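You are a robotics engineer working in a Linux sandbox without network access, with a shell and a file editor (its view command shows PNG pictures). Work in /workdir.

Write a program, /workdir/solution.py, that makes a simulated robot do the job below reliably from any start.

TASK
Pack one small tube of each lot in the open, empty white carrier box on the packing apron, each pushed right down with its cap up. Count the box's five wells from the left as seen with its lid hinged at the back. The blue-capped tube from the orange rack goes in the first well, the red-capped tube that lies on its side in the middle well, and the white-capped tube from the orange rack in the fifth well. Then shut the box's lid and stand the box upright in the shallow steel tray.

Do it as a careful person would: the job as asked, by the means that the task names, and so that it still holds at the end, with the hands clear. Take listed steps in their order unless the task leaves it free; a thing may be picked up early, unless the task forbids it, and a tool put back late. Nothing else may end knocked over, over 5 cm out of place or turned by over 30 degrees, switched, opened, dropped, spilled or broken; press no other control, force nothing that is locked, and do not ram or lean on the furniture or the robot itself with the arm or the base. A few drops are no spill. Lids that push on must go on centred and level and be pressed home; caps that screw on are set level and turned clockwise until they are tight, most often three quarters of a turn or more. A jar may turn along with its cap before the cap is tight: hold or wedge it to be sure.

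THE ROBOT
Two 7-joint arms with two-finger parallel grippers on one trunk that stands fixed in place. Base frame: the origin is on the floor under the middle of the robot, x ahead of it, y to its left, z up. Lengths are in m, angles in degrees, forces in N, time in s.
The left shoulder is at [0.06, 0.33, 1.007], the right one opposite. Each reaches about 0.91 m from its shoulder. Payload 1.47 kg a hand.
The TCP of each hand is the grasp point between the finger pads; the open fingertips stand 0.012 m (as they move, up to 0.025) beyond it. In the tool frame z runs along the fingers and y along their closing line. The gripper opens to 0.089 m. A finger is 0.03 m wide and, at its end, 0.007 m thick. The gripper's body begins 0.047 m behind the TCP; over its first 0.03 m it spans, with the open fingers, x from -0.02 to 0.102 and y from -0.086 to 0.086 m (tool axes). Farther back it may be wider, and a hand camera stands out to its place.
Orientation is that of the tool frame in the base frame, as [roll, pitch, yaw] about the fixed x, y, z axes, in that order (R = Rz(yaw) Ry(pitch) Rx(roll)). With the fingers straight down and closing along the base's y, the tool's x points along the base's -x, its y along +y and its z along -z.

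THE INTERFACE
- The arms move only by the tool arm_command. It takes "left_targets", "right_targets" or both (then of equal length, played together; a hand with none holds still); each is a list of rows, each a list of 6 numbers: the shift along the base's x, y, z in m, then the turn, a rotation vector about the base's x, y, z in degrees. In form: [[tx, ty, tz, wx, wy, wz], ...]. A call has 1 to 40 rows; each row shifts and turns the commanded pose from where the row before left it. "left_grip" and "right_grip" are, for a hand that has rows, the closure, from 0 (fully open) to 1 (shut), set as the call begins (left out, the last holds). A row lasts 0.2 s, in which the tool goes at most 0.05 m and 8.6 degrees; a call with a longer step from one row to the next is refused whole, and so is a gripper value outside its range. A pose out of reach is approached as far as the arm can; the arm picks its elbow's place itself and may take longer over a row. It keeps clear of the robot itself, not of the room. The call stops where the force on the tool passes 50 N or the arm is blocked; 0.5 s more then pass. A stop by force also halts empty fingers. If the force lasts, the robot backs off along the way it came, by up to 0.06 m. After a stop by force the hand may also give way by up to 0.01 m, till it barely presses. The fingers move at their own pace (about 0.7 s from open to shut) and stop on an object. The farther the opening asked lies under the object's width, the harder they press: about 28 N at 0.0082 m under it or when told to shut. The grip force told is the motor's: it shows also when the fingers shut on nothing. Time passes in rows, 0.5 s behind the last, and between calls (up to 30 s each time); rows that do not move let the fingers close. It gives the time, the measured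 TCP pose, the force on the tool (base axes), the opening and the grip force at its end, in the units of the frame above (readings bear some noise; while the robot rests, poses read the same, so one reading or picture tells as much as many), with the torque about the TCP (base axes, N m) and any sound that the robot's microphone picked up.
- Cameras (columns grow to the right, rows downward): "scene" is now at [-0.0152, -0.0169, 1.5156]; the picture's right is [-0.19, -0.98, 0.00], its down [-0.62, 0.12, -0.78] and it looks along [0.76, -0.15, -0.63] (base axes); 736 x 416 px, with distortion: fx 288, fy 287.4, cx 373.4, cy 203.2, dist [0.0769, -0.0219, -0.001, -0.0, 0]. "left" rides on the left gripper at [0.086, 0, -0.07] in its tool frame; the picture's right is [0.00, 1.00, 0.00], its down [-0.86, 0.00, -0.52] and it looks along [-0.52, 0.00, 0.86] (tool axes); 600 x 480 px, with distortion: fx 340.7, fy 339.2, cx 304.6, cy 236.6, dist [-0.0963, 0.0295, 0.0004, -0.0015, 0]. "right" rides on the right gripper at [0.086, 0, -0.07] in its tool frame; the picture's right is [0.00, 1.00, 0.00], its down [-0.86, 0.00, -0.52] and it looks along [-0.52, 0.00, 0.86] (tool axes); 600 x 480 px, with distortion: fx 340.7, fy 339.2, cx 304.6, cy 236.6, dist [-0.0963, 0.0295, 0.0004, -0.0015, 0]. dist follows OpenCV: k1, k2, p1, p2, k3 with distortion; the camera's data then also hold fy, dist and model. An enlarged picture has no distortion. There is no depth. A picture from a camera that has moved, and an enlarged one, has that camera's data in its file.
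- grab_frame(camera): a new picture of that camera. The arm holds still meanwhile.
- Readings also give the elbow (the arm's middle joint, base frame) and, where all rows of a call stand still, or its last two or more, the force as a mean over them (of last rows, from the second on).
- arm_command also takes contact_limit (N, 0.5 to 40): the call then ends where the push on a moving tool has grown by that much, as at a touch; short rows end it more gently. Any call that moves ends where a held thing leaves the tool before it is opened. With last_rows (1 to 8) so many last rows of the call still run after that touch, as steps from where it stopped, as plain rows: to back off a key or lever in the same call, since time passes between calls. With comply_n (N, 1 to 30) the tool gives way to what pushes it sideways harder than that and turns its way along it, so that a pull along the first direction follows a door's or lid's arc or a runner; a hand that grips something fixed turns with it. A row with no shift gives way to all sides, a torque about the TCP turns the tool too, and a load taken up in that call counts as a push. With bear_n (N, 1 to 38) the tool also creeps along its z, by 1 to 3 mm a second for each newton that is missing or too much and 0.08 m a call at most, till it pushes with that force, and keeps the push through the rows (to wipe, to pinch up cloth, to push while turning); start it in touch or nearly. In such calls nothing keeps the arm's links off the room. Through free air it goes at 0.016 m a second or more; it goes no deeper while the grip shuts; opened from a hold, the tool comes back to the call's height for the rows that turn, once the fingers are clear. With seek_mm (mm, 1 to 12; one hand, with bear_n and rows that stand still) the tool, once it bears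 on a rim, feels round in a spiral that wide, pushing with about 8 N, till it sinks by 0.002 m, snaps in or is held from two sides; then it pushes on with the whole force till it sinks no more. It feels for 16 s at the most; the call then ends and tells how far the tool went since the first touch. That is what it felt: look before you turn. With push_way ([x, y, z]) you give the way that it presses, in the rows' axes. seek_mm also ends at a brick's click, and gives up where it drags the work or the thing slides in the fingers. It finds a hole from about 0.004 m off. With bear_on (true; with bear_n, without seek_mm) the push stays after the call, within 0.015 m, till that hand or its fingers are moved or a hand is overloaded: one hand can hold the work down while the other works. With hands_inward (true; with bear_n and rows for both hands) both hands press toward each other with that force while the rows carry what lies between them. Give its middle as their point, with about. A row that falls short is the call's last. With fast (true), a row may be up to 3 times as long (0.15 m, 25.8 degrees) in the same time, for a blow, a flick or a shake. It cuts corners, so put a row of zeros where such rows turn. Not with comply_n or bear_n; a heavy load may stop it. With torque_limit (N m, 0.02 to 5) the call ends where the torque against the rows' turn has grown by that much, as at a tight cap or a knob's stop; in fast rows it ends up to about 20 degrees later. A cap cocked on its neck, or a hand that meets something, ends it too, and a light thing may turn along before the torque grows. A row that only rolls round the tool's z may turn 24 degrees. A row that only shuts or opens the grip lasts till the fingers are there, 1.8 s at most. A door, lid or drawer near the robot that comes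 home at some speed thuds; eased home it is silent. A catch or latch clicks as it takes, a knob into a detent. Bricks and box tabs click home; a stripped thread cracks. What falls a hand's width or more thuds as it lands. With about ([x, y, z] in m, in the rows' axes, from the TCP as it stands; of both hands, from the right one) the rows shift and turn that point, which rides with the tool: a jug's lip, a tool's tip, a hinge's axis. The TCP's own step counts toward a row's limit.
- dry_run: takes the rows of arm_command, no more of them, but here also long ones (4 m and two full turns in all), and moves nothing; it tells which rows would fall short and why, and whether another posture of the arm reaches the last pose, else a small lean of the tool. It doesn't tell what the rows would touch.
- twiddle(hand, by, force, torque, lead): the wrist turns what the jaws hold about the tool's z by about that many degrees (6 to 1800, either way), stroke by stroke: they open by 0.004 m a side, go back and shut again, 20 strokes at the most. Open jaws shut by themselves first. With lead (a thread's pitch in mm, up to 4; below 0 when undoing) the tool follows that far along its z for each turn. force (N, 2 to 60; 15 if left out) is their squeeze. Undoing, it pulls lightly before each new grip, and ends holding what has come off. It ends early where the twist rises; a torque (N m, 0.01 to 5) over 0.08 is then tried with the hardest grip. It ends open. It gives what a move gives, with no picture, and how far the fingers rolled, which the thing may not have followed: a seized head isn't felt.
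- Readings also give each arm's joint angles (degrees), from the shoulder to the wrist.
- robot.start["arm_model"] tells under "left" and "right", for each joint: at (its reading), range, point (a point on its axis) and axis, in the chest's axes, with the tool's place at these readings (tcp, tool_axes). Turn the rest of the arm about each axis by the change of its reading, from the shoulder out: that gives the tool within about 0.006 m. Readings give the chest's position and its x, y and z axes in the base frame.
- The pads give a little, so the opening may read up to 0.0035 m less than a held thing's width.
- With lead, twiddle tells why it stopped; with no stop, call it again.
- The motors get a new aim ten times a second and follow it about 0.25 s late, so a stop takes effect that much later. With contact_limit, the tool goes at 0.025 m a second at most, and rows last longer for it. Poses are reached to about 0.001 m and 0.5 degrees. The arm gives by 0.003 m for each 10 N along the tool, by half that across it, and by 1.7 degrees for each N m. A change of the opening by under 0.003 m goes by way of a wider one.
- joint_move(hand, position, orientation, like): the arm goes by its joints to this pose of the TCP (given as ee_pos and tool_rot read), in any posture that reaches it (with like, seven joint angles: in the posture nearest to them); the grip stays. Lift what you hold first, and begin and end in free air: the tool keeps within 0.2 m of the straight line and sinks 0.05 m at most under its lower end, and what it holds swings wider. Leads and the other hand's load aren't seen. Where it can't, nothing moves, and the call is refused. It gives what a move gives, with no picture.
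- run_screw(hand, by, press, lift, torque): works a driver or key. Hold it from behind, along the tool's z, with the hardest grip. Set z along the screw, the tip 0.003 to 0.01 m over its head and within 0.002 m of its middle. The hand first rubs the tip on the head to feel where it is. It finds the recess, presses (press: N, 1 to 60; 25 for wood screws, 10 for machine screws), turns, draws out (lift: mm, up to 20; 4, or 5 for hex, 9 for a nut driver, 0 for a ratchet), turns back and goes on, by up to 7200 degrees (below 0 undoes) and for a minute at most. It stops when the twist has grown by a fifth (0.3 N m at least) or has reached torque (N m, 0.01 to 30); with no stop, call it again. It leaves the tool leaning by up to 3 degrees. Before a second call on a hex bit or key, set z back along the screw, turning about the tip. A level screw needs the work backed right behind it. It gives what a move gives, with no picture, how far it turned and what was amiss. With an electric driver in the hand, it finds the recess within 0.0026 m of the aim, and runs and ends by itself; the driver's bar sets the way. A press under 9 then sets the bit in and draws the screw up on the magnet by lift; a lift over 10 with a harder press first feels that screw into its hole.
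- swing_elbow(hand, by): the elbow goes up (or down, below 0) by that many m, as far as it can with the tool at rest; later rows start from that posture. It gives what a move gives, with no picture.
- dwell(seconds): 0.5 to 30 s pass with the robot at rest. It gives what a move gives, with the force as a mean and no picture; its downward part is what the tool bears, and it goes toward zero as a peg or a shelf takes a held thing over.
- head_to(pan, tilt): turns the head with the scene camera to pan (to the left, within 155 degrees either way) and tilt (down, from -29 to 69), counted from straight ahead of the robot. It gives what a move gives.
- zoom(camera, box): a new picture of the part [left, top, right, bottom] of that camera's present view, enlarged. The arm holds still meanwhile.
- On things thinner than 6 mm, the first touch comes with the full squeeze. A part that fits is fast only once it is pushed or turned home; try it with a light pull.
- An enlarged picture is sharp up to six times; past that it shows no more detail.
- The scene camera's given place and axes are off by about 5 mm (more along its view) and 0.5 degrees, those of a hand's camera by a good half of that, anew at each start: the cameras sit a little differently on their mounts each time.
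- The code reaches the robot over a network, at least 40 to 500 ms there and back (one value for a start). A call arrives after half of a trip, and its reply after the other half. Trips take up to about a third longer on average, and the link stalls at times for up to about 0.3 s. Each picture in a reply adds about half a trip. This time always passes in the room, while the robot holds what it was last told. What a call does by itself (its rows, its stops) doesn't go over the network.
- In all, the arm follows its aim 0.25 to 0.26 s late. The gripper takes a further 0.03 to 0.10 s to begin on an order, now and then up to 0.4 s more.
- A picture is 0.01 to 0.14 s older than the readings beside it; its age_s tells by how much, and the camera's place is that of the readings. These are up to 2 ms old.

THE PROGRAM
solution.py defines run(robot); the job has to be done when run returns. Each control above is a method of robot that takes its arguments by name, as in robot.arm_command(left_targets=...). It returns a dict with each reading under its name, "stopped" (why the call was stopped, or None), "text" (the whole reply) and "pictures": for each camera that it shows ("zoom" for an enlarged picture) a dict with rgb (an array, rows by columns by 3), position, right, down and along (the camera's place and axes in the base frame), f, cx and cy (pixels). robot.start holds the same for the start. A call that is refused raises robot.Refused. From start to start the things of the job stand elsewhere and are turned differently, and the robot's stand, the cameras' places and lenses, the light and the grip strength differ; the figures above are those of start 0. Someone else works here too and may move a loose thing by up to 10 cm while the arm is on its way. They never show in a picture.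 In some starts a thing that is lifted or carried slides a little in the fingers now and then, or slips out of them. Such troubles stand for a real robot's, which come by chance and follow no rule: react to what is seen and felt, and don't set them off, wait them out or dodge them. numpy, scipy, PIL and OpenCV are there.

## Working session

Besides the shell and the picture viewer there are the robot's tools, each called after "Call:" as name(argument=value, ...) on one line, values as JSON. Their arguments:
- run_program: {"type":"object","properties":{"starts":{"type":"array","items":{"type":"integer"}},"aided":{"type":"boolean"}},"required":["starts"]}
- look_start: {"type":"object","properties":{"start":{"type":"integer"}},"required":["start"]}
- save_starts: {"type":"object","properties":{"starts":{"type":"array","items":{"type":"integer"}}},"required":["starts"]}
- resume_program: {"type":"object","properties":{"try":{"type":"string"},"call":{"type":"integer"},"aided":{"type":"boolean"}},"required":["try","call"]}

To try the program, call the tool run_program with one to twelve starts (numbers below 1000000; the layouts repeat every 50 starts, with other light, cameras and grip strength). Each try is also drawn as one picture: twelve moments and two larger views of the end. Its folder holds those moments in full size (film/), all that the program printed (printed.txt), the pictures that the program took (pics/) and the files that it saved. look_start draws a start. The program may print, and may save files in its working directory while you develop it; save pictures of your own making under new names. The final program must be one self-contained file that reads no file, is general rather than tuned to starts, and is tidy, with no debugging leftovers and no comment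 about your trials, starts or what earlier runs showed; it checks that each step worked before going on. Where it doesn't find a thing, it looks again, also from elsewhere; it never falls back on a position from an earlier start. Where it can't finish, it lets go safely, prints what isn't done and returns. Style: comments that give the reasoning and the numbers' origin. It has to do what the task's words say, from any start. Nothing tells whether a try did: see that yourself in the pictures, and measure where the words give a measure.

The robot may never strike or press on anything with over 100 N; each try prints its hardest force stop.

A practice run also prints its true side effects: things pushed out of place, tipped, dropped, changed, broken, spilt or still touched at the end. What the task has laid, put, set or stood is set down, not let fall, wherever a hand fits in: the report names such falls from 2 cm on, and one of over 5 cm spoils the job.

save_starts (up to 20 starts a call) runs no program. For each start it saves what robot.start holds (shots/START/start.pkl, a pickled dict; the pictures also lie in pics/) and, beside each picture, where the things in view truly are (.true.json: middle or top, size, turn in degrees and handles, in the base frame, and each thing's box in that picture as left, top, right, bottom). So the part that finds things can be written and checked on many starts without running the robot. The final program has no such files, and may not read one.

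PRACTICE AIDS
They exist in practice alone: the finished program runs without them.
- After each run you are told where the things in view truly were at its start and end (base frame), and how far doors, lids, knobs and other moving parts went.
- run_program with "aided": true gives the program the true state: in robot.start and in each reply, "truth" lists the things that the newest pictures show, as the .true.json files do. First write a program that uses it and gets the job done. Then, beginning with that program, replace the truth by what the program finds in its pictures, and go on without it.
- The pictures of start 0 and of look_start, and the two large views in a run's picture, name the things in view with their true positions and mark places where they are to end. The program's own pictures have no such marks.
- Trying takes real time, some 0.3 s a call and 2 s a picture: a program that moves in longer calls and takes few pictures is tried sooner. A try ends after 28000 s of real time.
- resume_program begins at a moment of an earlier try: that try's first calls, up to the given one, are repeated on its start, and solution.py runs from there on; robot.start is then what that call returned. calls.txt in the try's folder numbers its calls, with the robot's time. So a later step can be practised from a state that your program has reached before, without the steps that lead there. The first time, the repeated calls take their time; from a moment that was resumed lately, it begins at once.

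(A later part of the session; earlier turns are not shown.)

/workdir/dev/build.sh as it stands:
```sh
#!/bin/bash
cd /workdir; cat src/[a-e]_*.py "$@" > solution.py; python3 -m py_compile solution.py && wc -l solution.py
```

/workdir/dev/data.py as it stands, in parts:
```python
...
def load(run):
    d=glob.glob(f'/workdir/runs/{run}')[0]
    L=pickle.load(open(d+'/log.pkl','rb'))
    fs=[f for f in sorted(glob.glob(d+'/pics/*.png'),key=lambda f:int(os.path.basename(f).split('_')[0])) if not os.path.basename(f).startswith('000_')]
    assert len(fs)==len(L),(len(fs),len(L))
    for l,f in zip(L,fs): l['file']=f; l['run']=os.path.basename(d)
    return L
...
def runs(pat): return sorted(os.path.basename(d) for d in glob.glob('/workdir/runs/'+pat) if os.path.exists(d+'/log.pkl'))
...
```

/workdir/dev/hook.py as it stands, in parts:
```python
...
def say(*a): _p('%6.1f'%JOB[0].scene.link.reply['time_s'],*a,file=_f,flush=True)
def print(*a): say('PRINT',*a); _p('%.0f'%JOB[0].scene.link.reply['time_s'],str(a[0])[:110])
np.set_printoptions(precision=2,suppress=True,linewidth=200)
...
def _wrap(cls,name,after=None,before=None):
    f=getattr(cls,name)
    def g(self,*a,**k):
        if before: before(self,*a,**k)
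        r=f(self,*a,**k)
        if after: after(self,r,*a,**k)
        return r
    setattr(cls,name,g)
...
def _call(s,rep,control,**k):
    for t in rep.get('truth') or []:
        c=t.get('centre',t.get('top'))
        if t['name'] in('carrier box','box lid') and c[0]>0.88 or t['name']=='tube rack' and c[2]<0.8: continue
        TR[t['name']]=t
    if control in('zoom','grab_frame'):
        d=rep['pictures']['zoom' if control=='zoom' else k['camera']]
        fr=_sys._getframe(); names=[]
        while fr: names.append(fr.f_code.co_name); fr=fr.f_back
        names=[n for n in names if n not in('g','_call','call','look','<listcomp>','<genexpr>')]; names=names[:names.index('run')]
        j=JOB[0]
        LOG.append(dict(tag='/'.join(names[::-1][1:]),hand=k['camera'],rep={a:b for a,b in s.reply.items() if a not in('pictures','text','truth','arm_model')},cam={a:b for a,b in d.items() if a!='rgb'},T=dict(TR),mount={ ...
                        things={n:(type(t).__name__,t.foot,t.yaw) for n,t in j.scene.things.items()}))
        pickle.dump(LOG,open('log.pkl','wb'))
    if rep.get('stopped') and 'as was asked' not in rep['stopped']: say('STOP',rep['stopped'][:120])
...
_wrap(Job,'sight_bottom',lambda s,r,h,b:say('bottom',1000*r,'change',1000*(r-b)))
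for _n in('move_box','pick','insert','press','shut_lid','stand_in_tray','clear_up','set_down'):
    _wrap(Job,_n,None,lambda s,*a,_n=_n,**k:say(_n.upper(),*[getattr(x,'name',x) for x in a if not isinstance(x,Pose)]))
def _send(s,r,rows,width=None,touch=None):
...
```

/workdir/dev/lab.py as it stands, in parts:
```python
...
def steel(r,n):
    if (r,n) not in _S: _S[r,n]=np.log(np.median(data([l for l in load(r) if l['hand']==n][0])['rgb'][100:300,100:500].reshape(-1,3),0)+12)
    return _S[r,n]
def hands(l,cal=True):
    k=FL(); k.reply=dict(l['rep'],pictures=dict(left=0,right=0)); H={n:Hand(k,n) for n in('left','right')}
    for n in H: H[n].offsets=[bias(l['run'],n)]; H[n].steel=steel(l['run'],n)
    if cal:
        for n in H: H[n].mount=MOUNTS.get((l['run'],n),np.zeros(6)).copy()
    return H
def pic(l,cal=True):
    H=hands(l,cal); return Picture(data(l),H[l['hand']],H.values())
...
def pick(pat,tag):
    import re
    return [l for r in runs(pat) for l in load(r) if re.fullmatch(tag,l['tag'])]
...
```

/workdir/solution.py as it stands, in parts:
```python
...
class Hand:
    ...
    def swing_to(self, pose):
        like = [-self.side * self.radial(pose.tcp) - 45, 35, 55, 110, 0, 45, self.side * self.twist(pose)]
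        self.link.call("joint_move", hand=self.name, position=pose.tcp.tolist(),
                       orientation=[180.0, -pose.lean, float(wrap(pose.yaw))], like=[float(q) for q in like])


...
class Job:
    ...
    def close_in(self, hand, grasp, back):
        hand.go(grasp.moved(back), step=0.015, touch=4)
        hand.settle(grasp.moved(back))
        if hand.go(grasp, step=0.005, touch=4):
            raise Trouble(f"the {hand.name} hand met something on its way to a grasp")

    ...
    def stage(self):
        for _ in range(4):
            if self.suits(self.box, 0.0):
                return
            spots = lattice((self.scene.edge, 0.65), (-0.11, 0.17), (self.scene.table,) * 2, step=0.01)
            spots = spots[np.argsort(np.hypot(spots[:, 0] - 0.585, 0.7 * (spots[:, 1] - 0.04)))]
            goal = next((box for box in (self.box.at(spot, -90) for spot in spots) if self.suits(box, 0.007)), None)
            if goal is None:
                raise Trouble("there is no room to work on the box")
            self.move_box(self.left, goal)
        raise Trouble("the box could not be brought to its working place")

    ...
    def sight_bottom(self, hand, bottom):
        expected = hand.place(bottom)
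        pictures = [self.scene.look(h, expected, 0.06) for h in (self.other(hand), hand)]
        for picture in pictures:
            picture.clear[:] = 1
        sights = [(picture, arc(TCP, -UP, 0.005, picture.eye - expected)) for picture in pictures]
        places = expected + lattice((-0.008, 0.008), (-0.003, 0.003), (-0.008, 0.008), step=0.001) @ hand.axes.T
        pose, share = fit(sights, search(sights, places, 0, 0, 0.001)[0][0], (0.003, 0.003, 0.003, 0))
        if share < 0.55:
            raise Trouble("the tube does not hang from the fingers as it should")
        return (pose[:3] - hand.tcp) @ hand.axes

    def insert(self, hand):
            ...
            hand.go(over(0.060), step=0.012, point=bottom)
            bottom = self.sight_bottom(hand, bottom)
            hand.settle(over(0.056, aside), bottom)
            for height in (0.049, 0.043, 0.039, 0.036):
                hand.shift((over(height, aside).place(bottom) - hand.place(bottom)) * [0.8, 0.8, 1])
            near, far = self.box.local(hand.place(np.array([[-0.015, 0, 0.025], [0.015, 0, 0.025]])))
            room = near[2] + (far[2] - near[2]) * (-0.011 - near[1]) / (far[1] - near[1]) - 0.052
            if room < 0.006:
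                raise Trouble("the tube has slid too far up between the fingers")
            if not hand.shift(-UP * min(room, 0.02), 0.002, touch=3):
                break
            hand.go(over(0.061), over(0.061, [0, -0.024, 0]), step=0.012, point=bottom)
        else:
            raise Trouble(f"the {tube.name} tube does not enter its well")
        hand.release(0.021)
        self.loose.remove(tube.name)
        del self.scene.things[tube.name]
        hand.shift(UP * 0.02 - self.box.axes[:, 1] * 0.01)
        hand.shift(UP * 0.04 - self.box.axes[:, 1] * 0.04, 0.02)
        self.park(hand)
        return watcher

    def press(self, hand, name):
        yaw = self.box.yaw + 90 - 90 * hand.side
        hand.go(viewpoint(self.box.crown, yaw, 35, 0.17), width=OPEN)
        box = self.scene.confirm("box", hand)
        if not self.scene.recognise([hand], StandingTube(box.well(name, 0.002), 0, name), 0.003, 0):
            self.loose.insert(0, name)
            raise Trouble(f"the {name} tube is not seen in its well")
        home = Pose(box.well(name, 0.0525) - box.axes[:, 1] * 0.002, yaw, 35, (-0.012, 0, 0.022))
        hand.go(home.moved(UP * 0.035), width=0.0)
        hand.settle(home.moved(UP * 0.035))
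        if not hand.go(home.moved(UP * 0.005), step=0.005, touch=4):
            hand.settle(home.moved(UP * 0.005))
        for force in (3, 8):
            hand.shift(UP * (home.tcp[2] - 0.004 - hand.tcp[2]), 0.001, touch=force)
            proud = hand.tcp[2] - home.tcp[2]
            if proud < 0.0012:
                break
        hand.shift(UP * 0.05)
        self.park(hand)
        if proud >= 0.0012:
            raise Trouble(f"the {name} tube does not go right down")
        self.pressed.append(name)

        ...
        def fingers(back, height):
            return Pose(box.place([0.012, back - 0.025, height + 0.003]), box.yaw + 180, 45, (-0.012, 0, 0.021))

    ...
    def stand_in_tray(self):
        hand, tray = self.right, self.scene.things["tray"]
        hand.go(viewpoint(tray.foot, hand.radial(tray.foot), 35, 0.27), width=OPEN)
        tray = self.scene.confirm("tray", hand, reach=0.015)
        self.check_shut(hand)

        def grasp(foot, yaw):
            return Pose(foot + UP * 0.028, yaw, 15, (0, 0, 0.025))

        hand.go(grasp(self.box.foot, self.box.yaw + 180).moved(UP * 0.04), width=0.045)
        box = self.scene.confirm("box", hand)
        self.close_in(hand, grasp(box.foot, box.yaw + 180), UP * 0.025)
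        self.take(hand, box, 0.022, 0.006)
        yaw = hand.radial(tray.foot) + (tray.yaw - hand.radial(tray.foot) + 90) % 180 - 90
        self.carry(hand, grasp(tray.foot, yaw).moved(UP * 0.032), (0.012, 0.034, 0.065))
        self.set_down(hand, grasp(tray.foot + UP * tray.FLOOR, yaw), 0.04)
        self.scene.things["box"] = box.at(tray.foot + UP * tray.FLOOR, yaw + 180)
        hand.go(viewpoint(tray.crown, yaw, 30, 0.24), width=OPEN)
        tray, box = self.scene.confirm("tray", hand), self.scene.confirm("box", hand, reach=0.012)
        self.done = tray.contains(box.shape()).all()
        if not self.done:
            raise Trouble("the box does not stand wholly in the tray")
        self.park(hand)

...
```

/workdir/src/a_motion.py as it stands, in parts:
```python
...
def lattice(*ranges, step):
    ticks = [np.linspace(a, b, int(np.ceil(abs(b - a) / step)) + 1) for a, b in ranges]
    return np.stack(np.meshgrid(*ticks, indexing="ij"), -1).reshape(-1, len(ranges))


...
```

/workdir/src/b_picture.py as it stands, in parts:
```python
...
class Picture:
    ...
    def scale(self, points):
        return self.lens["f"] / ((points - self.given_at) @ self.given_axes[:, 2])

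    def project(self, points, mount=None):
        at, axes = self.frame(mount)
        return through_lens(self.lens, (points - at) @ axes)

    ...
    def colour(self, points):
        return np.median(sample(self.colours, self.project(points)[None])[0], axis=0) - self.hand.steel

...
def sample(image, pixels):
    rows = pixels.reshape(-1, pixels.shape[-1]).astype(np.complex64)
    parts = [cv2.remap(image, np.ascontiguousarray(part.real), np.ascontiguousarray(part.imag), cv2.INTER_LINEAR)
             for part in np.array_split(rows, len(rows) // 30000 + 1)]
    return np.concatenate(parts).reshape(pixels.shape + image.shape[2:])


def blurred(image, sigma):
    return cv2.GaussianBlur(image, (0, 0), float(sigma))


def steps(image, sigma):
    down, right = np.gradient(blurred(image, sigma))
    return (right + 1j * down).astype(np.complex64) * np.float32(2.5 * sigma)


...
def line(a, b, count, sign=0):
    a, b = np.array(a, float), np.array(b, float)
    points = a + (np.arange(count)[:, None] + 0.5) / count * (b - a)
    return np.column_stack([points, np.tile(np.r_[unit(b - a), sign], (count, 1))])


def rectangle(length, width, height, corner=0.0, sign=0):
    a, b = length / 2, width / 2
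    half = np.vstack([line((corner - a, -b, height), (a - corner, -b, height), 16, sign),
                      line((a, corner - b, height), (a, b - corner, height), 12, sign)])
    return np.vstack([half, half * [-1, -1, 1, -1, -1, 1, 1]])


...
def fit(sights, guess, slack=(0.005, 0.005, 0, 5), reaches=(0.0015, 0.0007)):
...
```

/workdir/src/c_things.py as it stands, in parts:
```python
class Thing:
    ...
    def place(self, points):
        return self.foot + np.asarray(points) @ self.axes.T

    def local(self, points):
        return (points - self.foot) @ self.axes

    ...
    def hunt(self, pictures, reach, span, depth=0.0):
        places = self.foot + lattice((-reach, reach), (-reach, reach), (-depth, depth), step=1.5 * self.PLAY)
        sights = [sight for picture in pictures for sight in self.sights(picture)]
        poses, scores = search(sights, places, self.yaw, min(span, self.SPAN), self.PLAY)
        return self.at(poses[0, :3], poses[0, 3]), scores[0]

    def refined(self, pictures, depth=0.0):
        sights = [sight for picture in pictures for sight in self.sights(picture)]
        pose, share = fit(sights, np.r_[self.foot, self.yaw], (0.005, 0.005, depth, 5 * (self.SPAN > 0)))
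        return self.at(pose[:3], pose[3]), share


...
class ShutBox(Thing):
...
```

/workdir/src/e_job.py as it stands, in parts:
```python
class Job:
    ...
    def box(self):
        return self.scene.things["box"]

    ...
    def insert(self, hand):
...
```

View /tmp/m.png

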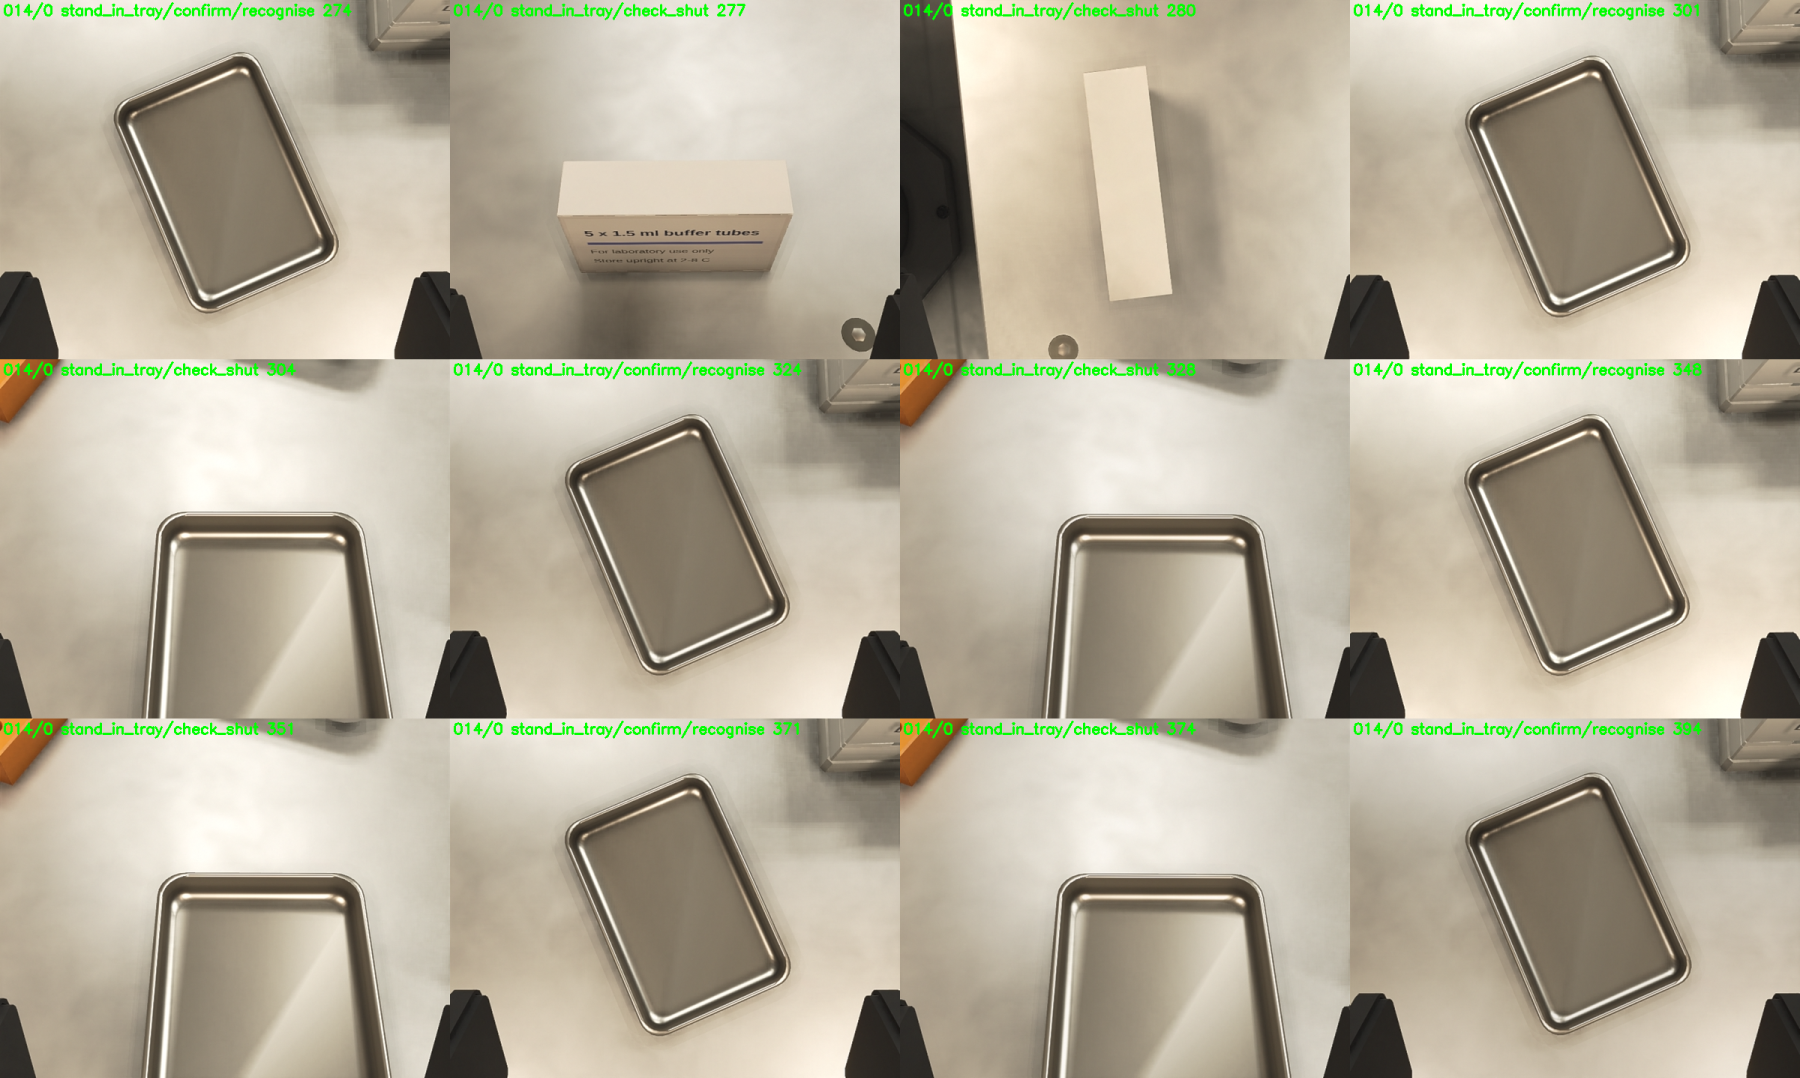

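```bash
cd /workdir && python3 - <<'E'
import sys; sys.path.insert(0,'dev')
from data import *
import collections
D=collections.defaultdict(list)
for r in runs('01[234]*'):
    for i,l in enumerate(load(r)):
        for h in('left','right'):
            q=l['rep'].get(h+'_joint angles')
            if q is not None and (h==l['hand'] or 'held' in l['tag'] or 'insert' in l['tag']): D[l['tag'],h].append(q)
np.set_printoptions(precision=0,suppress=True,linewidth=200)
for k,v in D.items():
    v=np.array(v); print(f'{k[0][:40]:40s}',k[1][0],len(v),'min',v.min(0),'max',v.max(0),'neg6',(v[:,5]<0).sum())
E
```

```text
survey                                   l 26 min [ 15. -18.   2. 123. -32.  32.  46.] max [ 26. -10.  12. 128. -29.  37.  50.] neg6 0
survey                                   r 26 min [  4. -27.  -3. 135. -17.  23.  14.] max [ 15. -20.   4. 138.  -9.  32.  24.] neg6 0
cal_left                                 l 78 min [ -25.  -11.  -89.   48. -175.  -34. -120.] max [101.  69.  42. 155.  62.  83. 176.] neg6 1
box_hover                                l 18 min [  -8.   12.  -61.   50.  -47.   59. -119.] max [ 66.  59.  60. 109.  34.  87. 120.] neg6 0
box_pregrip                              l 18 min [ -11.   16.  -58.   58.  -48.   50. -118.] max [ 65.  61.  57. 114.  38.  80. 120.] neg6 0
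carry                                    l 63 min [ -26.   -8.  -63.   49.  -61.   22. -140.] max [ 82.  62.  82. 142.  40.  84.  85.] neg6 0
box_left                                 l 18 min [ -26.   12.  -61.   69.  -57.   59. -142.] max [ 82.  58.  86. 109.  35.  85.  34.] neg6 0
cal_right                                r 70 min [ -35.  -14.  -39.   52.  -92.   10. -120.] max [ 86.  71.  80. 143.  67.  92. 124.] neg6 0
rack                                     r 27 min [ -8.   8. -35.  87. -45.   6.  24.] max [ 47.  32.  23. 126. -17.  27.  47.] neg6 0
cap_hover                                r 27 min [ -9.  21. -18.  67. -35.  19.   8.] max [ 31.  48.  28. 111.   4.  38.  33.] neg6 0
cap_pregrip                              r 27 min [ -6.  25. -16.  69. -40.  14.   6.] max [ 29.  51.  23. 112.   6.  34.  38.] neg6 0
held_own                                 l 41 min [  -8.  -30.   -2.   75.    7.   30. -128.] max [ 14.  50.  11. 146.  76.  68. -13.] neg6 0
held_own                                 r 41 min [ -8. -30. -17.  67. -36.  18. -14.] max [ 30.  49.  26. 146.   9.  38.  35.] neg6 0
carry                                    r 78 min [ -74.  -17. -118.   86.  -52.   17. -122.] max [138.  46.  84. 138.  54.  67.  80.] neg6 0
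held_gate_box                            l 9 min [  32.  -57. -109.  110.  -37.   29. -120.] max [ 118.    9.    4.  128.   35.   58. -110.] neg6 0
held_gate_box                            r 9 min [   0.  -56. -107.  102.  -41.   30. -113.] max [126.  21.  36. 130.  36.  46.  71.] neg6 0
held_gate                                l 40 min [  28.  -57. -110.  109.  -37.   22. -126.] max [ 119.    9.    4.  142.   36.   67. -110.] neg6 0
held_gate                                r 40 min [   0.  -60. -107.   89.  -46.   26. -114.] max [132.  30.  36. 130.  38.  53.  80.] neg6 0
held_hover_own                           l 40 min [  28.  -57. -110.  109.  -37.   22. -128.] max [ 119.   11.    3.  137.   36.   67. -111.] neg6 0
held_hover_own                           r 40 min [  -0.  -60. -107.   85.  -46.   26. -114.] max [131.  34.  36. 128.  38.  53.  78.] neg6 0
held_hover                               l 52 min [  28.  -57. -110.  109.  -38.   21. -128.] max [ 119.   12.    4.  137.   36.   67. -111.] neg6 0
held_hover                               r 52 min [  -0.  -60. -107.   85.  -46.   26. -114.] max [131.  34.  36. 128.  38.  53.  78.] neg6 0
inserted                                 l 52 min [  27.  -57. -110.  109.  -43.   16. -122.] max [ 119.   15.    3.  138.   36.   67. -107.] neg6 0
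inserted                                 r 52 min [   1.  -60. -107.   87.  -49.   26. -114.] max [131.  36.  34. 129.  38.  49.  81.] neg6 0
seated                                   l 33 min [ 117.  -30. -123.  108.   12.   38.  -91.] max [ 147.  -24. -106.  119.   16.   49.  -76.] neg6 0
lying                                    l 14 min [  14.   22.  -12.   68.   40.   57. -101.] max [ 26.  42.  -3. 100.  46.  70. -90.] neg6 0
lying_hover                              l 14 min [   2.   31.   -2.   75.   62.   55. -128.] max [  14.   49.   10.  104.   76.   69. -114.] neg6 0
lying_pregrip                            l 14 min [   2.   35.   -2.   74.   63.   54. -131.] max [  14.   53.   11.  103.   77.   66. -117.] neg6 0
seated                                   r 16 min [ 137.  -35. -134.  100.    5.   36.  -81.] max [ 175.  -23. -112.  119.   17.   43.  -64.] neg6 0
hold_hover                               l 13 min [  39.   23.  -58.  108.   74.   74. -138.] max [  60.   29.  -44.  120.   82.   91. -128.] neg6 0
hold                                     l 13 min [  40.   32.  -53.  108.   82.   73. -142.] max [  58.   36.  -39.  118.   92.   87. -133.] neg6 0
shut_hold                                l 13 min [  40.   32.  -53.  108.   82.   73. -142.] max [  58.   36.  -39.  118.   92.   87. -132.] neg6 0
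tray                                     r 13 min [-19. -29. -43. 120.  -4.  14. -14.] max [ 44.  11.  14. 156.  20.  18.   3.] neg6 0
shut_front                               r 3 min [-48. -55. -84. 131. -29.  -2.  48.] max [122.  49.  94. 148.  23.   5.  92.] neg6 1
shut                                     r 13 min [-140.  -61. -132.   42. -112.  -86.  -97.] max [166.  59. 128. 110.  55.  67.  98.] neg6 1
shut_hover                               r 12 min [ -36.  -32. -134.   78.  -50.   52.  -89.] max [175.  55.  84. 105.  51.  69. -29.] neg6 0
final                                    r 12 min [ -65.  -29. -139.  105.  -22.   34. -127.] max [126.  48.  67. 140.  62.  86.  54.] neg6 0
trouble                                  l 4 min [  -7.  -30.  -21.   22. -175.    4. -120.] max [ 49.  70.  -0. 146.   9.  96. 176.] neg6 0
trouble                                  r 4 min [-143.  -68.   -1.   28. -108.  -90.  -14.] max [ -7. -30. 123. 146.   8.  30. 106.] neg6 1
after_blue                               r 2 min [  6.  18.   6.  97. -10.  11.   5.] max [  7.  29.   8. 113.  -6.  17.   6.] neg6 0
after_red                                r 2 min [ 19.  15.   9. 104. -15.   6.  10.] max [ 22.  27.   9. 121. -13.  12.  12.] neg6 0
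after_white                              r 2 min [ 10.  21.   8.  90. -11.  13.   6.] max [ 12.  33.   9. 108.  -8.  20.   6.] neg6 0
held_gate_own                            l 31 min [  28.  -56. -110.  109.  -37.   22. -126.] max [ 119.    7.   -3.  142.   36.   67. -112.] neg6 0
held_gate_own                            r 31 min [  16.  -60. -107.   89.  -46.   26. -114.] max [132.  30.  22. 125.  38.  53.  80.] neg6 0
shut_side                                r 10 min [  33.  -34. -114.  106.   47.   39. -129.] max [ 137.   30.  -18.  118.   86.   82. -112.] neg6 0
survey/find/recognise                    l 6 min [ 25. -18.   2. 128. -29.  37.  46.] max [ 26. -18.   3. 128. -29.  37.  47.] neg6 0
survey/find/recognise                    r 15 min [ 14. -27.  -3. 137. -17.  31.  22.] max [ 15. -27.  -2. 138. -16.  32.  24.] neg6 0
survey/find_tube                         r 4 min [ 14. -27.  -3. 137. -17.  31.  22.] max [ 15. -27.  -2. 138. -16.  31.  23.] neg6 0
survey/find_tube/find/recognise          r 5 min [ 14. -27.  -3. 137. -17.  31.  22.] max [ 15. -27.  -2. 138. -16.  31.  23.] neg6 0
survey/find_tube/find/recognise          l 2 min [ 26. -18.   2. 128. -29.  37.  46.] max [ 26. -18.   2. 128. -29.  37.  47.] neg6 0
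study_box                                l 10 min [ -16.   12.  -39.   72.  -22.   24. -104.] max [ 62.  48.  22. 112.  35.  71.  98.] neg6 0
stage/move_box/confirm/recognise         l 4 min [   4.   23.   -7.   52.  -14.   63. -143.] max [20. 49. 30. 97.  5. 79.  6.] neg6 0
study_box                                r 10 min [-26.   5.  10.  82. -54.  22. -86.] max [ 48.  54.  66. 122.  -2.  77. 116.] neg6 0
pick/confirm/recognise                   r 8 min [ -4.  16.  13.  68. -27.  20.  23.] max [ 11.  47.  16. 109. -23.  38.  28.] neg6 0
insert/confirm/recognise                 l 12 min [  38.  -55. -107.  113.  -33.   30. -124.] max [ 117.    6.   -3.  128.   36.   57. -112.] neg6 0
insert/confirm/recognise                 r 12 min [  29.  -56. -106.  105.  -39.   34. -114.] max [124.  19.  11. 119.  38.  43.  74.] neg6 0
insert/sight_bottom                      l 12 min [  36.  -55. -107.  113.  -31.   28. -128.] max [ 117.   10.   -3.  125.   36.   57. -112.] neg6 0
insert/sight_bottom                      r 12 min [  28.  -56. -106.  101.  -39.   34. -114.] max [125.  22.  11. 119.  38.  43.  72.] neg6 0
press/confirm/recognise                  l 4 min [ 135.  -29. -121.  110.   12.   44.  -84.] max [ 143.  -26. -115.  115.   15.   45.  -82.] neg6 0
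press/recognise                          l 4 min [ 135.  -29. -121.  110.   12.   44.  -84.] max [ 143.  -26. -115.  115.   15.   45.  -82.] neg6 0
pick/confirm/recognise                   l 4 min [   2.   39.   -8.   61.   42.   64. -117.] max [ 21.  53.   7.  80.  64.  77. -95.] neg6 0
press/confirm/recognise                  r 2 min [ 160.  -31. -129.  104.   13.   39.  -76.] max [ 161.  -28. -127.  108.   14.   42.  -73.] neg6 0
press/recognise                          r 2 min [ 160.  -31. -129.  104.   13.   39.  -76.] max [ 161.  -28. -127.  108.   14.   42.  -73.] neg6 0
shut_lid/confirm/recognise               l 2 min [  42.   27.  -53.  110.   78.   81. -132.] max [  47.   28.  -46.  115.   79.   82. -130.] neg6 0
stand_in_tray/confirm/recognise          r 10 min [-55. -11. -41.  89. -47.  15. -54.] max [ 40.  61.  94. 142.  16.  67.   2.] neg6 0
stand_in_tray/check_shut                 r 9 min [ -74.   24.  -61.   26. -154.  -77.  -81.] max [105.  63.  85. 132.  26.  64. 134.] neg6 6
```

View /workdir/start0/pics/000_scene.png

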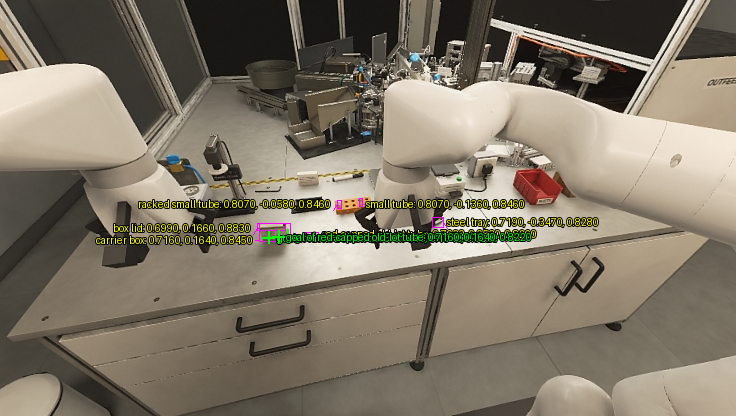

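```bash
cd /workdir && python3 dev/data.py '014_start5' 'survey' 2 0 2; python3 - <<'E'
import json,glob,numpy as np
for s in range(20):
    T={}
    for f in glob.glob(f'/workdir/shots/{s}/pics/*.true.json')+glob.glob(f'/workdir/shots/{s}/*.true.json'):
        d=json.load(open(f)); d=d if isinstance(d,list) else d.get('things',d)
        for t in d:
            c=t.get('centre',t.get('top'))
            if t['name'] in('carrier box','box lid') and c[0]>0.88 or t['name']=='tube rack' and c[2]<0.8: continue
            T[t['name']]=t
    if s==0:
        for k,t in T.items(): print(k,t.get('centre',t.get('top')),t.get('size'))
    print(s,*[(n[:4],np.round(T[n]['centre'][:2],2).tolist(),round(T[n]['yaw'])) for n in('carrier box','steel tray','tube rack','red-capped old-lot tube') if n in T])
E
```

```text
2
small tube [0.807, -0.136, 0.846] [0.013, 0.013, 0.047]
first well of the carrier box in dial pocket 4 [0.713, 0.134, 0.822] [0.012, 0.012]
racked small tube [0.807, -0.058, 0.846] [0.013, 0.013, 0.047]
last well of the carrier box in dial pocket 4 [0.719, 0.194, 0.822] [0.012, 0.012]
red-capped old-lot tube [0.703, 0.053, 0.826] [0.013, 0.013, 0.047]
middle well of the carrier box in dial pocket 4 [0.716, 0.164, 0.822] [0.012, 0.012]
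box lid [0.699, 0.166, 0.883] None
carrier box [0.716, 0.164, 0.845] [0.08, 0.022, 0.051]
steel tray [0.719, -0.347, 0.828] [0.13, 0.09, 0.016]
0 ('carr', [0.72, 0.16], 84) ('stee', [0.72, -0.35], -158) ('red-', [0.7, 0.05], 0)
1 ('carr', [0.68, 0.1], -1) ('stee', [0.58, -0.36], -107) ('red-', [0.65, 0.0], 0)
2 ('carr', [0.7, 0.1], 56) ('stee', [0.63, -0.4], 54) ('red-', [0.7, 0.0], 0)
3 ('carr', [0.73, 0.19], 7) ('stee', [0.62, -0.18], 51) ('red-', [0.7, 0.05], 0)
4 ('carr', [0.72, 0.07], 17) ('stee', [0.57, -0.18], -81) ('red-', [0.7, 0.0], 0)
5 ('carr', [0.68, 0.08], 42) ('stee', [0.56, -0.09], 98) ('tube', [0.77, -0.21], -90) ('red-', [0.65, -0.05], 0)
6 ('carr', [0.63, 0.08], -170) ('stee', [0.59, -0.33], 162) ('red-', [0.65, 0.0], 0)
7 ('carr', [0.73, 0.12], 18) ('stee', [0.73, -0.27], 159) ('red-', [0.7, 0.05], 0)
8 ('carr', [0.67, 0.04], 170) ('stee', [0.54, -0.33], 30) ('red-', [0.65, -0.05], 0)
9 ('carr', [0.67, 0.11], -64) ('stee', [0.55, -0.3], 93) ('red-', [0.65, 0.0], 0)
10 ('carr', [0.63, 0.1], -47) ('stee', [0.61, -0.36], -130) ('tube', [0.77, -0.16], -90) ('red-', [0.65, 0.0], 0)
11 ('carr', [0.65, 0.05], 43) ('stee', [0.5, -0.07], 89) ('red-', [0.65, -0.05], 0)
12 ('carr', [0.67, 0.12], 123) ('stee', [0.53, 0.03], 162) ('red-', [0.65, 0.0], 0)
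13 ('carr', [0.68, 0.12], 152) ('stee', [0.57, -0.35], -176) ('red-', [0.65, 0.05], 0)
14 ('carr', [0.64, 0.09], -130) ('stee', [0.69, -0.43], -80) ('tube', [0.77, -0.21], -90) ('red-', [0.65, -0.05], 0)
15 ('carr', [0.65, 0.09], -57) ('stee', [0.52, -0.3], 102) ('red-', [0.65, -0.05], 0)
16 ('carr', [0.61, 0.14], -99) ('stee', [0.55, -0.4], 125) ('red-', [0.6, 0.0], 0)
17 ('carr', [0.66, 0.12], 30) ('stee', [0.59, -0.08], -27) ('red-', [0.65, 0.05], 0)
18 ('carr', [0.63, 0.09], -72) ('stee', [0.63, -0.23], -61) ('red-', [0.65, 0.0], 0)
19 ('carr', [0.61, 0.1], -115) ('stee', [0.5, -0.36], 27) ('red-', [0.6, -0.05], 0)
```

View /tmp/m.png

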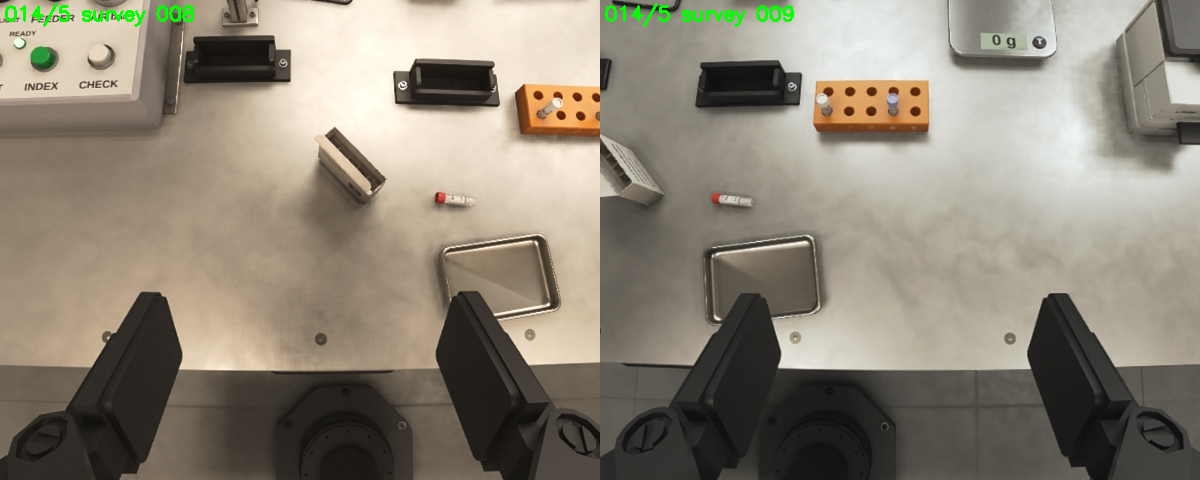

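```bash
cd /workdir && cat > dev/ex9.py <<'E'
from lab import *
import functools
m0=matches
def sides(box,eye):
    a,b,h=0.04,0.011,0.052; out=[rectangle(0.08,0.022,h)]
    e=box.local(eye)
    if abs(e[1])>b+0.02: s=np.sign(e[1])*b; out+=[line((-a,s,0),(a,s,0),12),line((-a,s,0),(-a,s,h),5),line((a,s,0),(a,s,h),5)]
    if abs(e[0])>a+0.02: s=np.sign(e[0])*a; out+=[line((s,-b,0),(s,b,0),8),line((s,-b,0),(s,-b,h),5),line((s,b,0),(s,b,h),5)]
    return np.vstack(out)
def plain(box,p):
    pts=box.place(lattice((-0.035,0.035),(-0.007,0.007),(0.052,0.052),step=0.0035))
    v=sample(blurred(p.light,1.5),p.project(pts)[None])[0]
    return np.percentile(v,95)-np.percentile(v,5), p.colour(pts).mean()
for tag in('shut','shut_hover','shut_side','final','shut_hold','hold_hover','box_hover'):
    rows=[]
    for l in pick('01[23]*',tag):
        t=l['T']['carrier box']; p=pic(l); b=ShutBox(np.r_[t['centre'][:2],t['centre'][2]-0.0255],t['yaw'],'box')
        r=[]
        for faint in(0.05,0.03):
            matches=functools.partial(m0,faint=faint)
            b1=b.hunt([p],0.009,10)[0]
            f,s=b1.refined([p]); r+=[s,1000*np.linalg.norm(f.foot[:2]-b.foot[:2])]
        pose,s=fit([(p,sides(b1,p.eye))],np.r_[b1.foot,b1.yaw]); r+=[s,1000*np.linalg.norm(pose[:2]-b.foot[:2])]
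        rows.append(r+list(plain(f,p)))
    rows=np.array(rows); print(tag,len(rows),'\n  min',rows.min(0),'\n  med',np.median(rows,0),'\n  max',rows.max(0))
E
cd dev && python3 ex9.py
```

```text
shut 13 
  min [0.91 0.04 0.91 0.04 0.91 0.04 0.02 0.04] 
  med [1.   0.45 1.   0.45 1.   0.45 0.05 0.17] 
  max [1.   1.88 1.   1.88 1.   1.88 0.09 0.24]
shut_hover 12 
  min [ 0.71  0.19  0.71  0.19  0.73  0.19  0.17 -0.1 ] 
  med [0.82 0.5  0.82 0.5  0.82 0.49 0.28 0.  ] 
  max [0.98 1.21 0.98 1.21 0.98 1.21 0.47 0.12]
shut_side 10 
  min [0.79 0.23 0.79 0.23 0.8  0.27 0.02 0.  ] 
  med [1.   0.56 1.   0.56 0.96 0.58 0.03 0.14] 
  max [1.   1.55 1.   1.55 0.99 1.51 0.08 0.21]
final 12 
  min [0.79 0.11 0.79 0.11 0.79 0.11 0.02 0.11] 
  med [0.97 0.52 0.97 0.52 0.97 0.52 0.04 0.2 ] 
  max [1.   1.64 1.   1.64 1.   1.64 0.07 0.29]
shut_hold 13 
  min [0.84 0.03 0.84 0.03 0.84 0.03 0.02 0.14] 
  med [1.   1.03 1.   1.03 1.   1.03 0.02 0.31] 
  max [1.   1.33 1.   1.33 1.   1.33 0.08 0.5 ]
hold_hover 13 
  min [ 0.61  0.13  0.61  0.13  0.55  0.03  1.37 -0.86] 
  med [ 0.73  0.58  0.73  0.58  0.78  0.54  1.53 -0.7 ] 
  max [ 0.98  1.66  0.98  1.66  0.93  1.44  1.64 -0.55]
box_hover 18 
  min [ 0.5   0.04  0.5   0.04  0.45  0.05  0.46 -0.53] 
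  med [0.72 0.96 0.72 0.96 0.59 0.81 0.78 0.15] 
  max [ 0.95 11.87  0.95 11.87  0.92 11.79  1.    0.42]
```

```bash
cd /workdir && cat > dev/ex9.py <<'E'
from lab import *
def plain(box,p):
    pts=box.place(lattice((-0.035,0.035),(-0.007,0.007),(0.052,0.052),step=0.001))
    v=sample(np.abs(steps(p.light,max(1,0.0004*p.scale(box.crown)))),p.project(pts)[None])[0]
    w=sample(blurred(p.light,1.5),p.project(pts)[None])[0]
    return np.percentile(v,95),np.percentile(v,99), np.percentile(w,95)-np.percentile(w,5),p.colour(pts).mean()
for tag in('shut','shut_hover','shut_side','final','shut_hold','hold_hover','box_hover','cal_left'):
    rows=[]
    for l in pick('01[23]*',tag):
        t=l['T']['carrier box']; p=pic(l); b=ShutBox(np.r_[t['centre'][:2],t['centre'][2]-0.0255],t['yaw'],'box')
        f,s=b.hunt([p],0.009,10)[0].refined([p])
        rows.append([s]+list(plain(f,p)))
    rows=np.array(rows); print(tag,len(rows),'  min',rows.min(0),'  med',np.median(rows,0),'  max',rows.max(0))
l=load('014_start0')[55]; p=pic(l); print(plain(ShutBox([0.739,-0.324,0.82],-68,'box'),p))
E
cd dev && python3 ex9.py
```

```text
shut 13   min [0.91 0.   0.01 0.02 0.04]   med [1.   0.01 0.01 0.05 0.17]   max [1.   0.01 0.02 0.09 0.24]
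shut_hover 12   min [ 0.71  0.02  0.03  0.18 -0.11]   med [ 0.82  0.03  0.04  0.27 -0.  ]   max [0.98 0.04 0.05 0.48 0.12]
shut_side 10   min [0.79 0.   0.01 0.02 0.  ]   med [1.   0.   0.01 0.03 0.14]   max [1.   0.01 0.01 0.08 0.21]
final 12   min [0.79 0.   0.   0.02 0.11]   med [0.97 0.   0.01 0.04 0.2 ]   max [1.   0.01 0.01 0.07 0.3 ]
shut_hold 13   min [0.84 0.   0.01 0.02 0.14]   med [1.   0.01 0.01 0.02 0.31]   max [1.   0.01 0.01 0.07 0.5 ]
hold_hover 13   min [ 0.61  0.59  0.83  1.38 -0.82]   med [ 0.73  0.64  1.01  1.48 -0.65]   max [ 0.98  0.7   1.21  1.53 -0.49]
box_hover 18   min [ 0.5   0.15  0.19  0.45 -0.54]   med [0.72 0.51 0.6  0.76 0.16]   max [0.95 0.72 0.88 0.98 0.42]
cal_left 78   min [ 0.48  0.2   0.3   0.53 -1.2 ]   med [ 0.79  0.43  0.69  0.93 -0.74]   max [ 1.    0.96  1.53  1.53 -0.12]
(np.float32(0.7035062), np.float32(0.7419384), np.float32(1.0811739), np.float64(-0.3015350105368005))
```

```bash
cd /workdir && python3 --version && cp -r src p/src_v1 && cat > src/a_motion.py <<'E'
"""Pack three tubes into the carrier box, shut its lid and stand it in the steel tray.

The two hand cameras find things by fitting their outlines to the edges in the pictures. The box
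is first turned so that its lid leans away from the robot, in the reach of both hands. One hand
then brings each tube while the other watches its lower end and afterwards presses it down. Each
step is checked by sight or touch. If a check fails, the hands put down what they hold, look over
the whole apron again and go on from what they see.

Lengths are in m and angles in degrees, in the base frame unless a comment says otherwise.
"""
import copy
from collections import namedtuple
from functools import lru_cache

import cv2
import numpy as np
from scipy.optimize import least_squares
from scipy.sparse import coo_matrix
from scipy.sparse.csgraph import dijkstra
from scipy.spatial.transform import Rotation

# The well for each cap colour, in the order in which the task names them.
WELLS = {"blue": 1, "red": 3, "white": 5}

UP = np.array([0.0, 0.0, 1.0])

# From the robot's description: the gripper's opening, the hand camera's place and view in the
# tool frame, and the shoulders.
OPEN = 0.089
TCP = np.zeros(3)
CAMERA = np.array([0.0863, 0.0, -0.07])
SIGHT = np.array([-0.5168, 0.0, 0.856])
CAMERA_AXES = np.column_stack([[0, 1, 0], np.cross(SIGHT, [0, 1, 0]), SIGHT])
SHOULDER = {"left": np.array([0.06, 0.33, 1.007]), "right": np.array([0.06, -0.33, 1.007])}


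class Trouble(Exception):
    """A step did not work out; the job has to be taken up again from a fresh look."""


class OffCourse(Trouble):
    """The arm could not follow its rows, though nothing was in its way."""


# ------------------------------------------------------------------------------------ geometry

def wrap(angle):
    return (angle + 180.0) % 360.0 - 180.0


def heading(yaw):
    return np.array([np.cos(np.radians(yaw)), np.sin(np.radians(yaw)), 0.0])


def bearing(v):
    return np.degrees(np.arctan2(v[..., 1], v[..., 0]))


def turned(yaw):
    return np.column_stack([heading(yaw), heading(yaw + 90), UP])


def unit(v):
    return v / np.linalg.norm(v, axis=-1, keepdims=True)


def lattice(*ranges, step):
    """Points that fill the (low, high) ranges, ends included, at most step apart."""
    ticks = [np.linspace(a, b, int(np.ceil(abs(b - a) / step)) + 1) for a, b in ranges]
    return np.stack(np.meshgrid(*ticks, indexing="ij"), -1).reshape(-1, len(ranges))


def tool_axes(yaw, lean, roll=180.0):
    return Rotation.from_euler("xyz", [roll, -lean, yaw], degrees=True).as_matrix()


def tip_corner(width):
    """The corner of the fingertips that is lowest when the hand leans, in the tool frame.

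    The 0.03 m wide fingers swing on links, so their tips stand 0.012 m beyond the TCP when open
    and up to 0.025 m on the way; a link of 0.055 m gives both figures.
    """
    return np.array([-0.015, 0.0, np.sqrt(0.055 ** 2 - (width / 2 - 0.009) ** 2) - 0.030])


def hand_parts(width):
    """Points that fill the hand's convex parts, in the tool frame (from the robot's description)."""
    half, tip = width / 2, tip_corner(width)[2]
    parts = [((-0.014, 0.014), (half, half + 0.007), (tip - 0.006, tip - 0.001)),  # fingertip
             ((-0.015, 0.015), (half, half + 0.0125), (-0.02, tip - 0.006)),       # finger
             ((-0.02, 0.02), (half, half + 0.03), (-0.047, -0.02)),                # its links
             ((-0.02, 0.02), (0.0, half + 0.042), (-0.077, -0.047)),               # body
             ((0.02, 0.102), (0.0, 0.035), (-0.077, -0.047)),                      # camera
             ((-0.038, 0.1), (0.0, 0.06), (-0.17, -0.09)),                         # flange
             ((-0.045, 0.045), (0.0, 0.045), (-0.29, -0.17))]                      # wrist
    return [lattice(*part, step=0.022) * [1, side, 1] for part in parts for side in (1, -1)]


@lru_cache(maxsize=32)
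def hand_shape(width):
    return np.vstack(hand_parts(width))


class Pose:
    """A pose of the tool with a level closing line, which puts a point of the tool frame at a place.

    The fingers point down at lean 0; with more lean they point ever more along the heading yaw.
    """

    def __init__(self, at, yaw, lean, point=TCP):
        self.yaw, self.lean = float(yaw), float(lean)
        self.axes = tool_axes(yaw, lean)
        self.tcp = np.asarray(at, float) - self.axes @ np.asarray(point, float)

    def moved(self, by):
        return Pose(self.tcp + by, self.yaw, self.lean)

    def place(self, point):
        return self.tcp + np.asarray(point) @ self.axes.T


def viewpoint(target, yaw, lean, distance):
    """The pose from which the hand camera looks at target; it looks straight down at lean 31."""
    return Pose(target, yaw, lean, CAMERA + SIGHT * distance)


# Where the tool takes a thing, how wide the fingers come, and how thick the thing is there.
Grasp = namedtuple("Grasp", "pose width thickness")


class Block:
    """An upright cuboid, given by the middle of its underside."""

    def __init__(self, foot, yaw, size):
        self.foot, self.axes, self.size = foot, turned(yaw), np.array(size)

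    def shape(self):
        ranges = zip(self.size * [-0.5, -0.5, 0], self.size * [0.5, 0.5, 1])
        return self.foot + lattice(*ranges, step=0.02) @ self.axes.T

    def gap(self, points):
        outside = np.abs((points - self.foot) @ self.axes) - self.size * [0.5, 0.5, 1.0]
        return np.linalg.norm(np.maximum(outside, 0), axis=-1)


def clearance(points, blocks):
    """The least distance between a cloud of points (or each of many clouds) and the blocks."""
    return np.min([block.gap(points).min(-1, initial=1.0) for block in blocks], axis=0, initial=1.0)


# ------------------------------------------------------------------------------------ the arms

class Link:
    """Passes calls to the robot and keeps the newest readings."""

    def __init__(self, robot):
        self.robot, self.reply, self.at_rest = robot, robot.start, True

    def call(self, control, **arguments):
        try:
            reply = getattr(self.robot, control)(**arguments)
        except self.robot.Refused as refusal:
            raise Trouble(f"{control} was refused: {refusal}") from None
        if "left_ee_pos" in reply:
            self.reply, self.at_rest = reply, control == "dwell"
        return reply


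class Hand:
    """One arm with its gripper and camera."""

    def __init__(self, link, name):
        self.link, self.name = link, name
        self.side = 1 if name == "left" else -1
        self.lens = link.reply["pictures"][name]
        # How the camera truly sits on its mount: a shift and a rotation vector in its own axes.
        self.mount, self.calibrated = np.zeros(6), False
        self.offsets = []   # the camera's told place less the one that the TCP's reading gives
        self.steel = None   # the apron's colour in this camera, which serves as its white balance
        self.holds = None   # the opening at which the fingers took hold of something

    def reading(self, key):
        return self.link.reply[f"{self.name}_{key}"]

    @property
    def tcp(self):
        return np.array(self.reading("ee_pos"), float)

    @property
    def axes(self):
        return Rotation.from_euler("xyz", self.reading("tool_rot"), degrees=True).as_matrix()

    @property
    def pose(self):
        _, pitch, yaw = self.reading("tool_rot")
        return Pose(self.tcp, yaw, -pitch)

    @property
    def opening(self):
        return self.reading("opening")

    def place(self, point):
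        return self.tcp + np.asarray(point) @ self.axes.T

    def radial(self, at):
        """The bearing of a place from this arm's shoulder."""
        return bearing(at - SHOULDER[self.name])

    def twist(self, pose):
        """The heading relative to the arm: about the last joint's angle, which ends at 175."""
        return wrap(pose.yaw - self.radial(pose.tcp))

    def swing(self, start, end):
        """The turn between two poses, taken the way round that does not cross that joint's end."""
        return self.twist(end) - self.twist(start) + wrap(self.radial(end.tcp) - self.radial(start.tcp))

    def slack(self, tcp, axes):
        """How much reach is left at a pose.

        By the arm's model the wrist's centre lies 0.247 m behind the TCP and 0.076 m off the
        tool's axis, and can be up to 0.648 m from the shoulder.
        """
        arm = tcp - 0.247 * axes[:, 2] - SHOULDER[self.name]
        along = arm @ axes[:, 2]
        across = np.linalg.norm(arm - along[..., None] * axes[:, 2], axis=-1) - 0.076
        return 0.648 - np.hypot(along, across)

    def reaches(self, *poses):
        # The margins are twice the arm model's error, and a sixth of a right angle.
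        return all(self.slack(p.tcp, p.axes) > 0.012 and abs(self.twist(p)) < 162 for p in poses)

    def send(self, rows, width=None, touch=None):
        """Play rows; tells whether they ended at a touch of that many N."""
        for k in range(0, len(rows), 40):
            call = {f"{self.name}_targets": np.array(rows[k:k + 40], float).tolist()}
            if width is not None:
                call[f"{self.name}_grip"] = float(np.clip(1 - width / OPEN, 0, 1))
            if touch is not None:
                call["contact_limit"] = touch
            stop = self.link.call("arm_command", **call)["stopped"] or ""
            # The pads give by 0.0035 m at most, so fingers that close farther are empty.
            if self.holds is not None and ("left the tool" in stop or self.opening < self.holds - 0.0045):
                self.holds = None
                raise Trouble(f"the {self.name} hand lost what it held")
            if stop and (touch is None or "as was asked" not in stop):
                raise Trouble(f"the {self.name} arm was stopped: {stop}")
            if stop:
                return True
        return False

    def grip(self, thickness, squeeze):
        self.send([np.zeros(6)], max(0.0, thickness - squeeze))
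        if not thickness - 0.004 < self.opening < thickness + 0.002:
            raise Trouble(f"the {self.name} fingers stopped at {self.opening:.4f} m, not {thickness} m")
        self.holds = self.opening

    def release(self, width):
        self.holds = None
        self.send([np.zeros(6)], width)

    def shift(self, by, step=0.01, touch=None):
        n = max(1, int(np.ceil(np.linalg.norm(by) / step)))
        return self.send([np.r_[by, 0, 0, 0] / n] * n, touch=touch)

    def go(self, *poses, step=0.035, turn=8.0, point=TCP, width=None, touch=None):
        """Move through the poses, with a point of the tool frame going in straight lines.

        A row goes at most step and turn, within the interface's 0.05 m and 8.6 degrees.
        """
        rows, start, tcp, axes = [], self.pose, self.tcp, self.axes
        roll = wrap(self.reading("tool_rot")[0] - 180)
        a = self.place(point)
        for end in poses:
            swing, tilt, b = self.swing(start, end), end.lean - start.lean, end.place(point)
            length, angle = np.linalg.norm(b - a), np.hypot(swing, tilt) + abs(roll)
            sweep = length + np.radians(angle) * np.linalg.norm(point)
            n = max(1, int(np.ceil(max(length / step, angle / turn, sweep / 0.04))))
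            for s in np.arange(1, n + 1) / n:
                new = tool_axes(start.yaw + s * swing, start.lean + s * tilt, 180 + (1 - s) * roll)
                at = a + s * (b - a) - new @ point
                if s < 1:
                    # Half way through a turn the wrist may be out of reach; bend the way inward.
                    at = at + heading(self.radial(at)) * min(0.0, self.slack(at, new) - 0.008)
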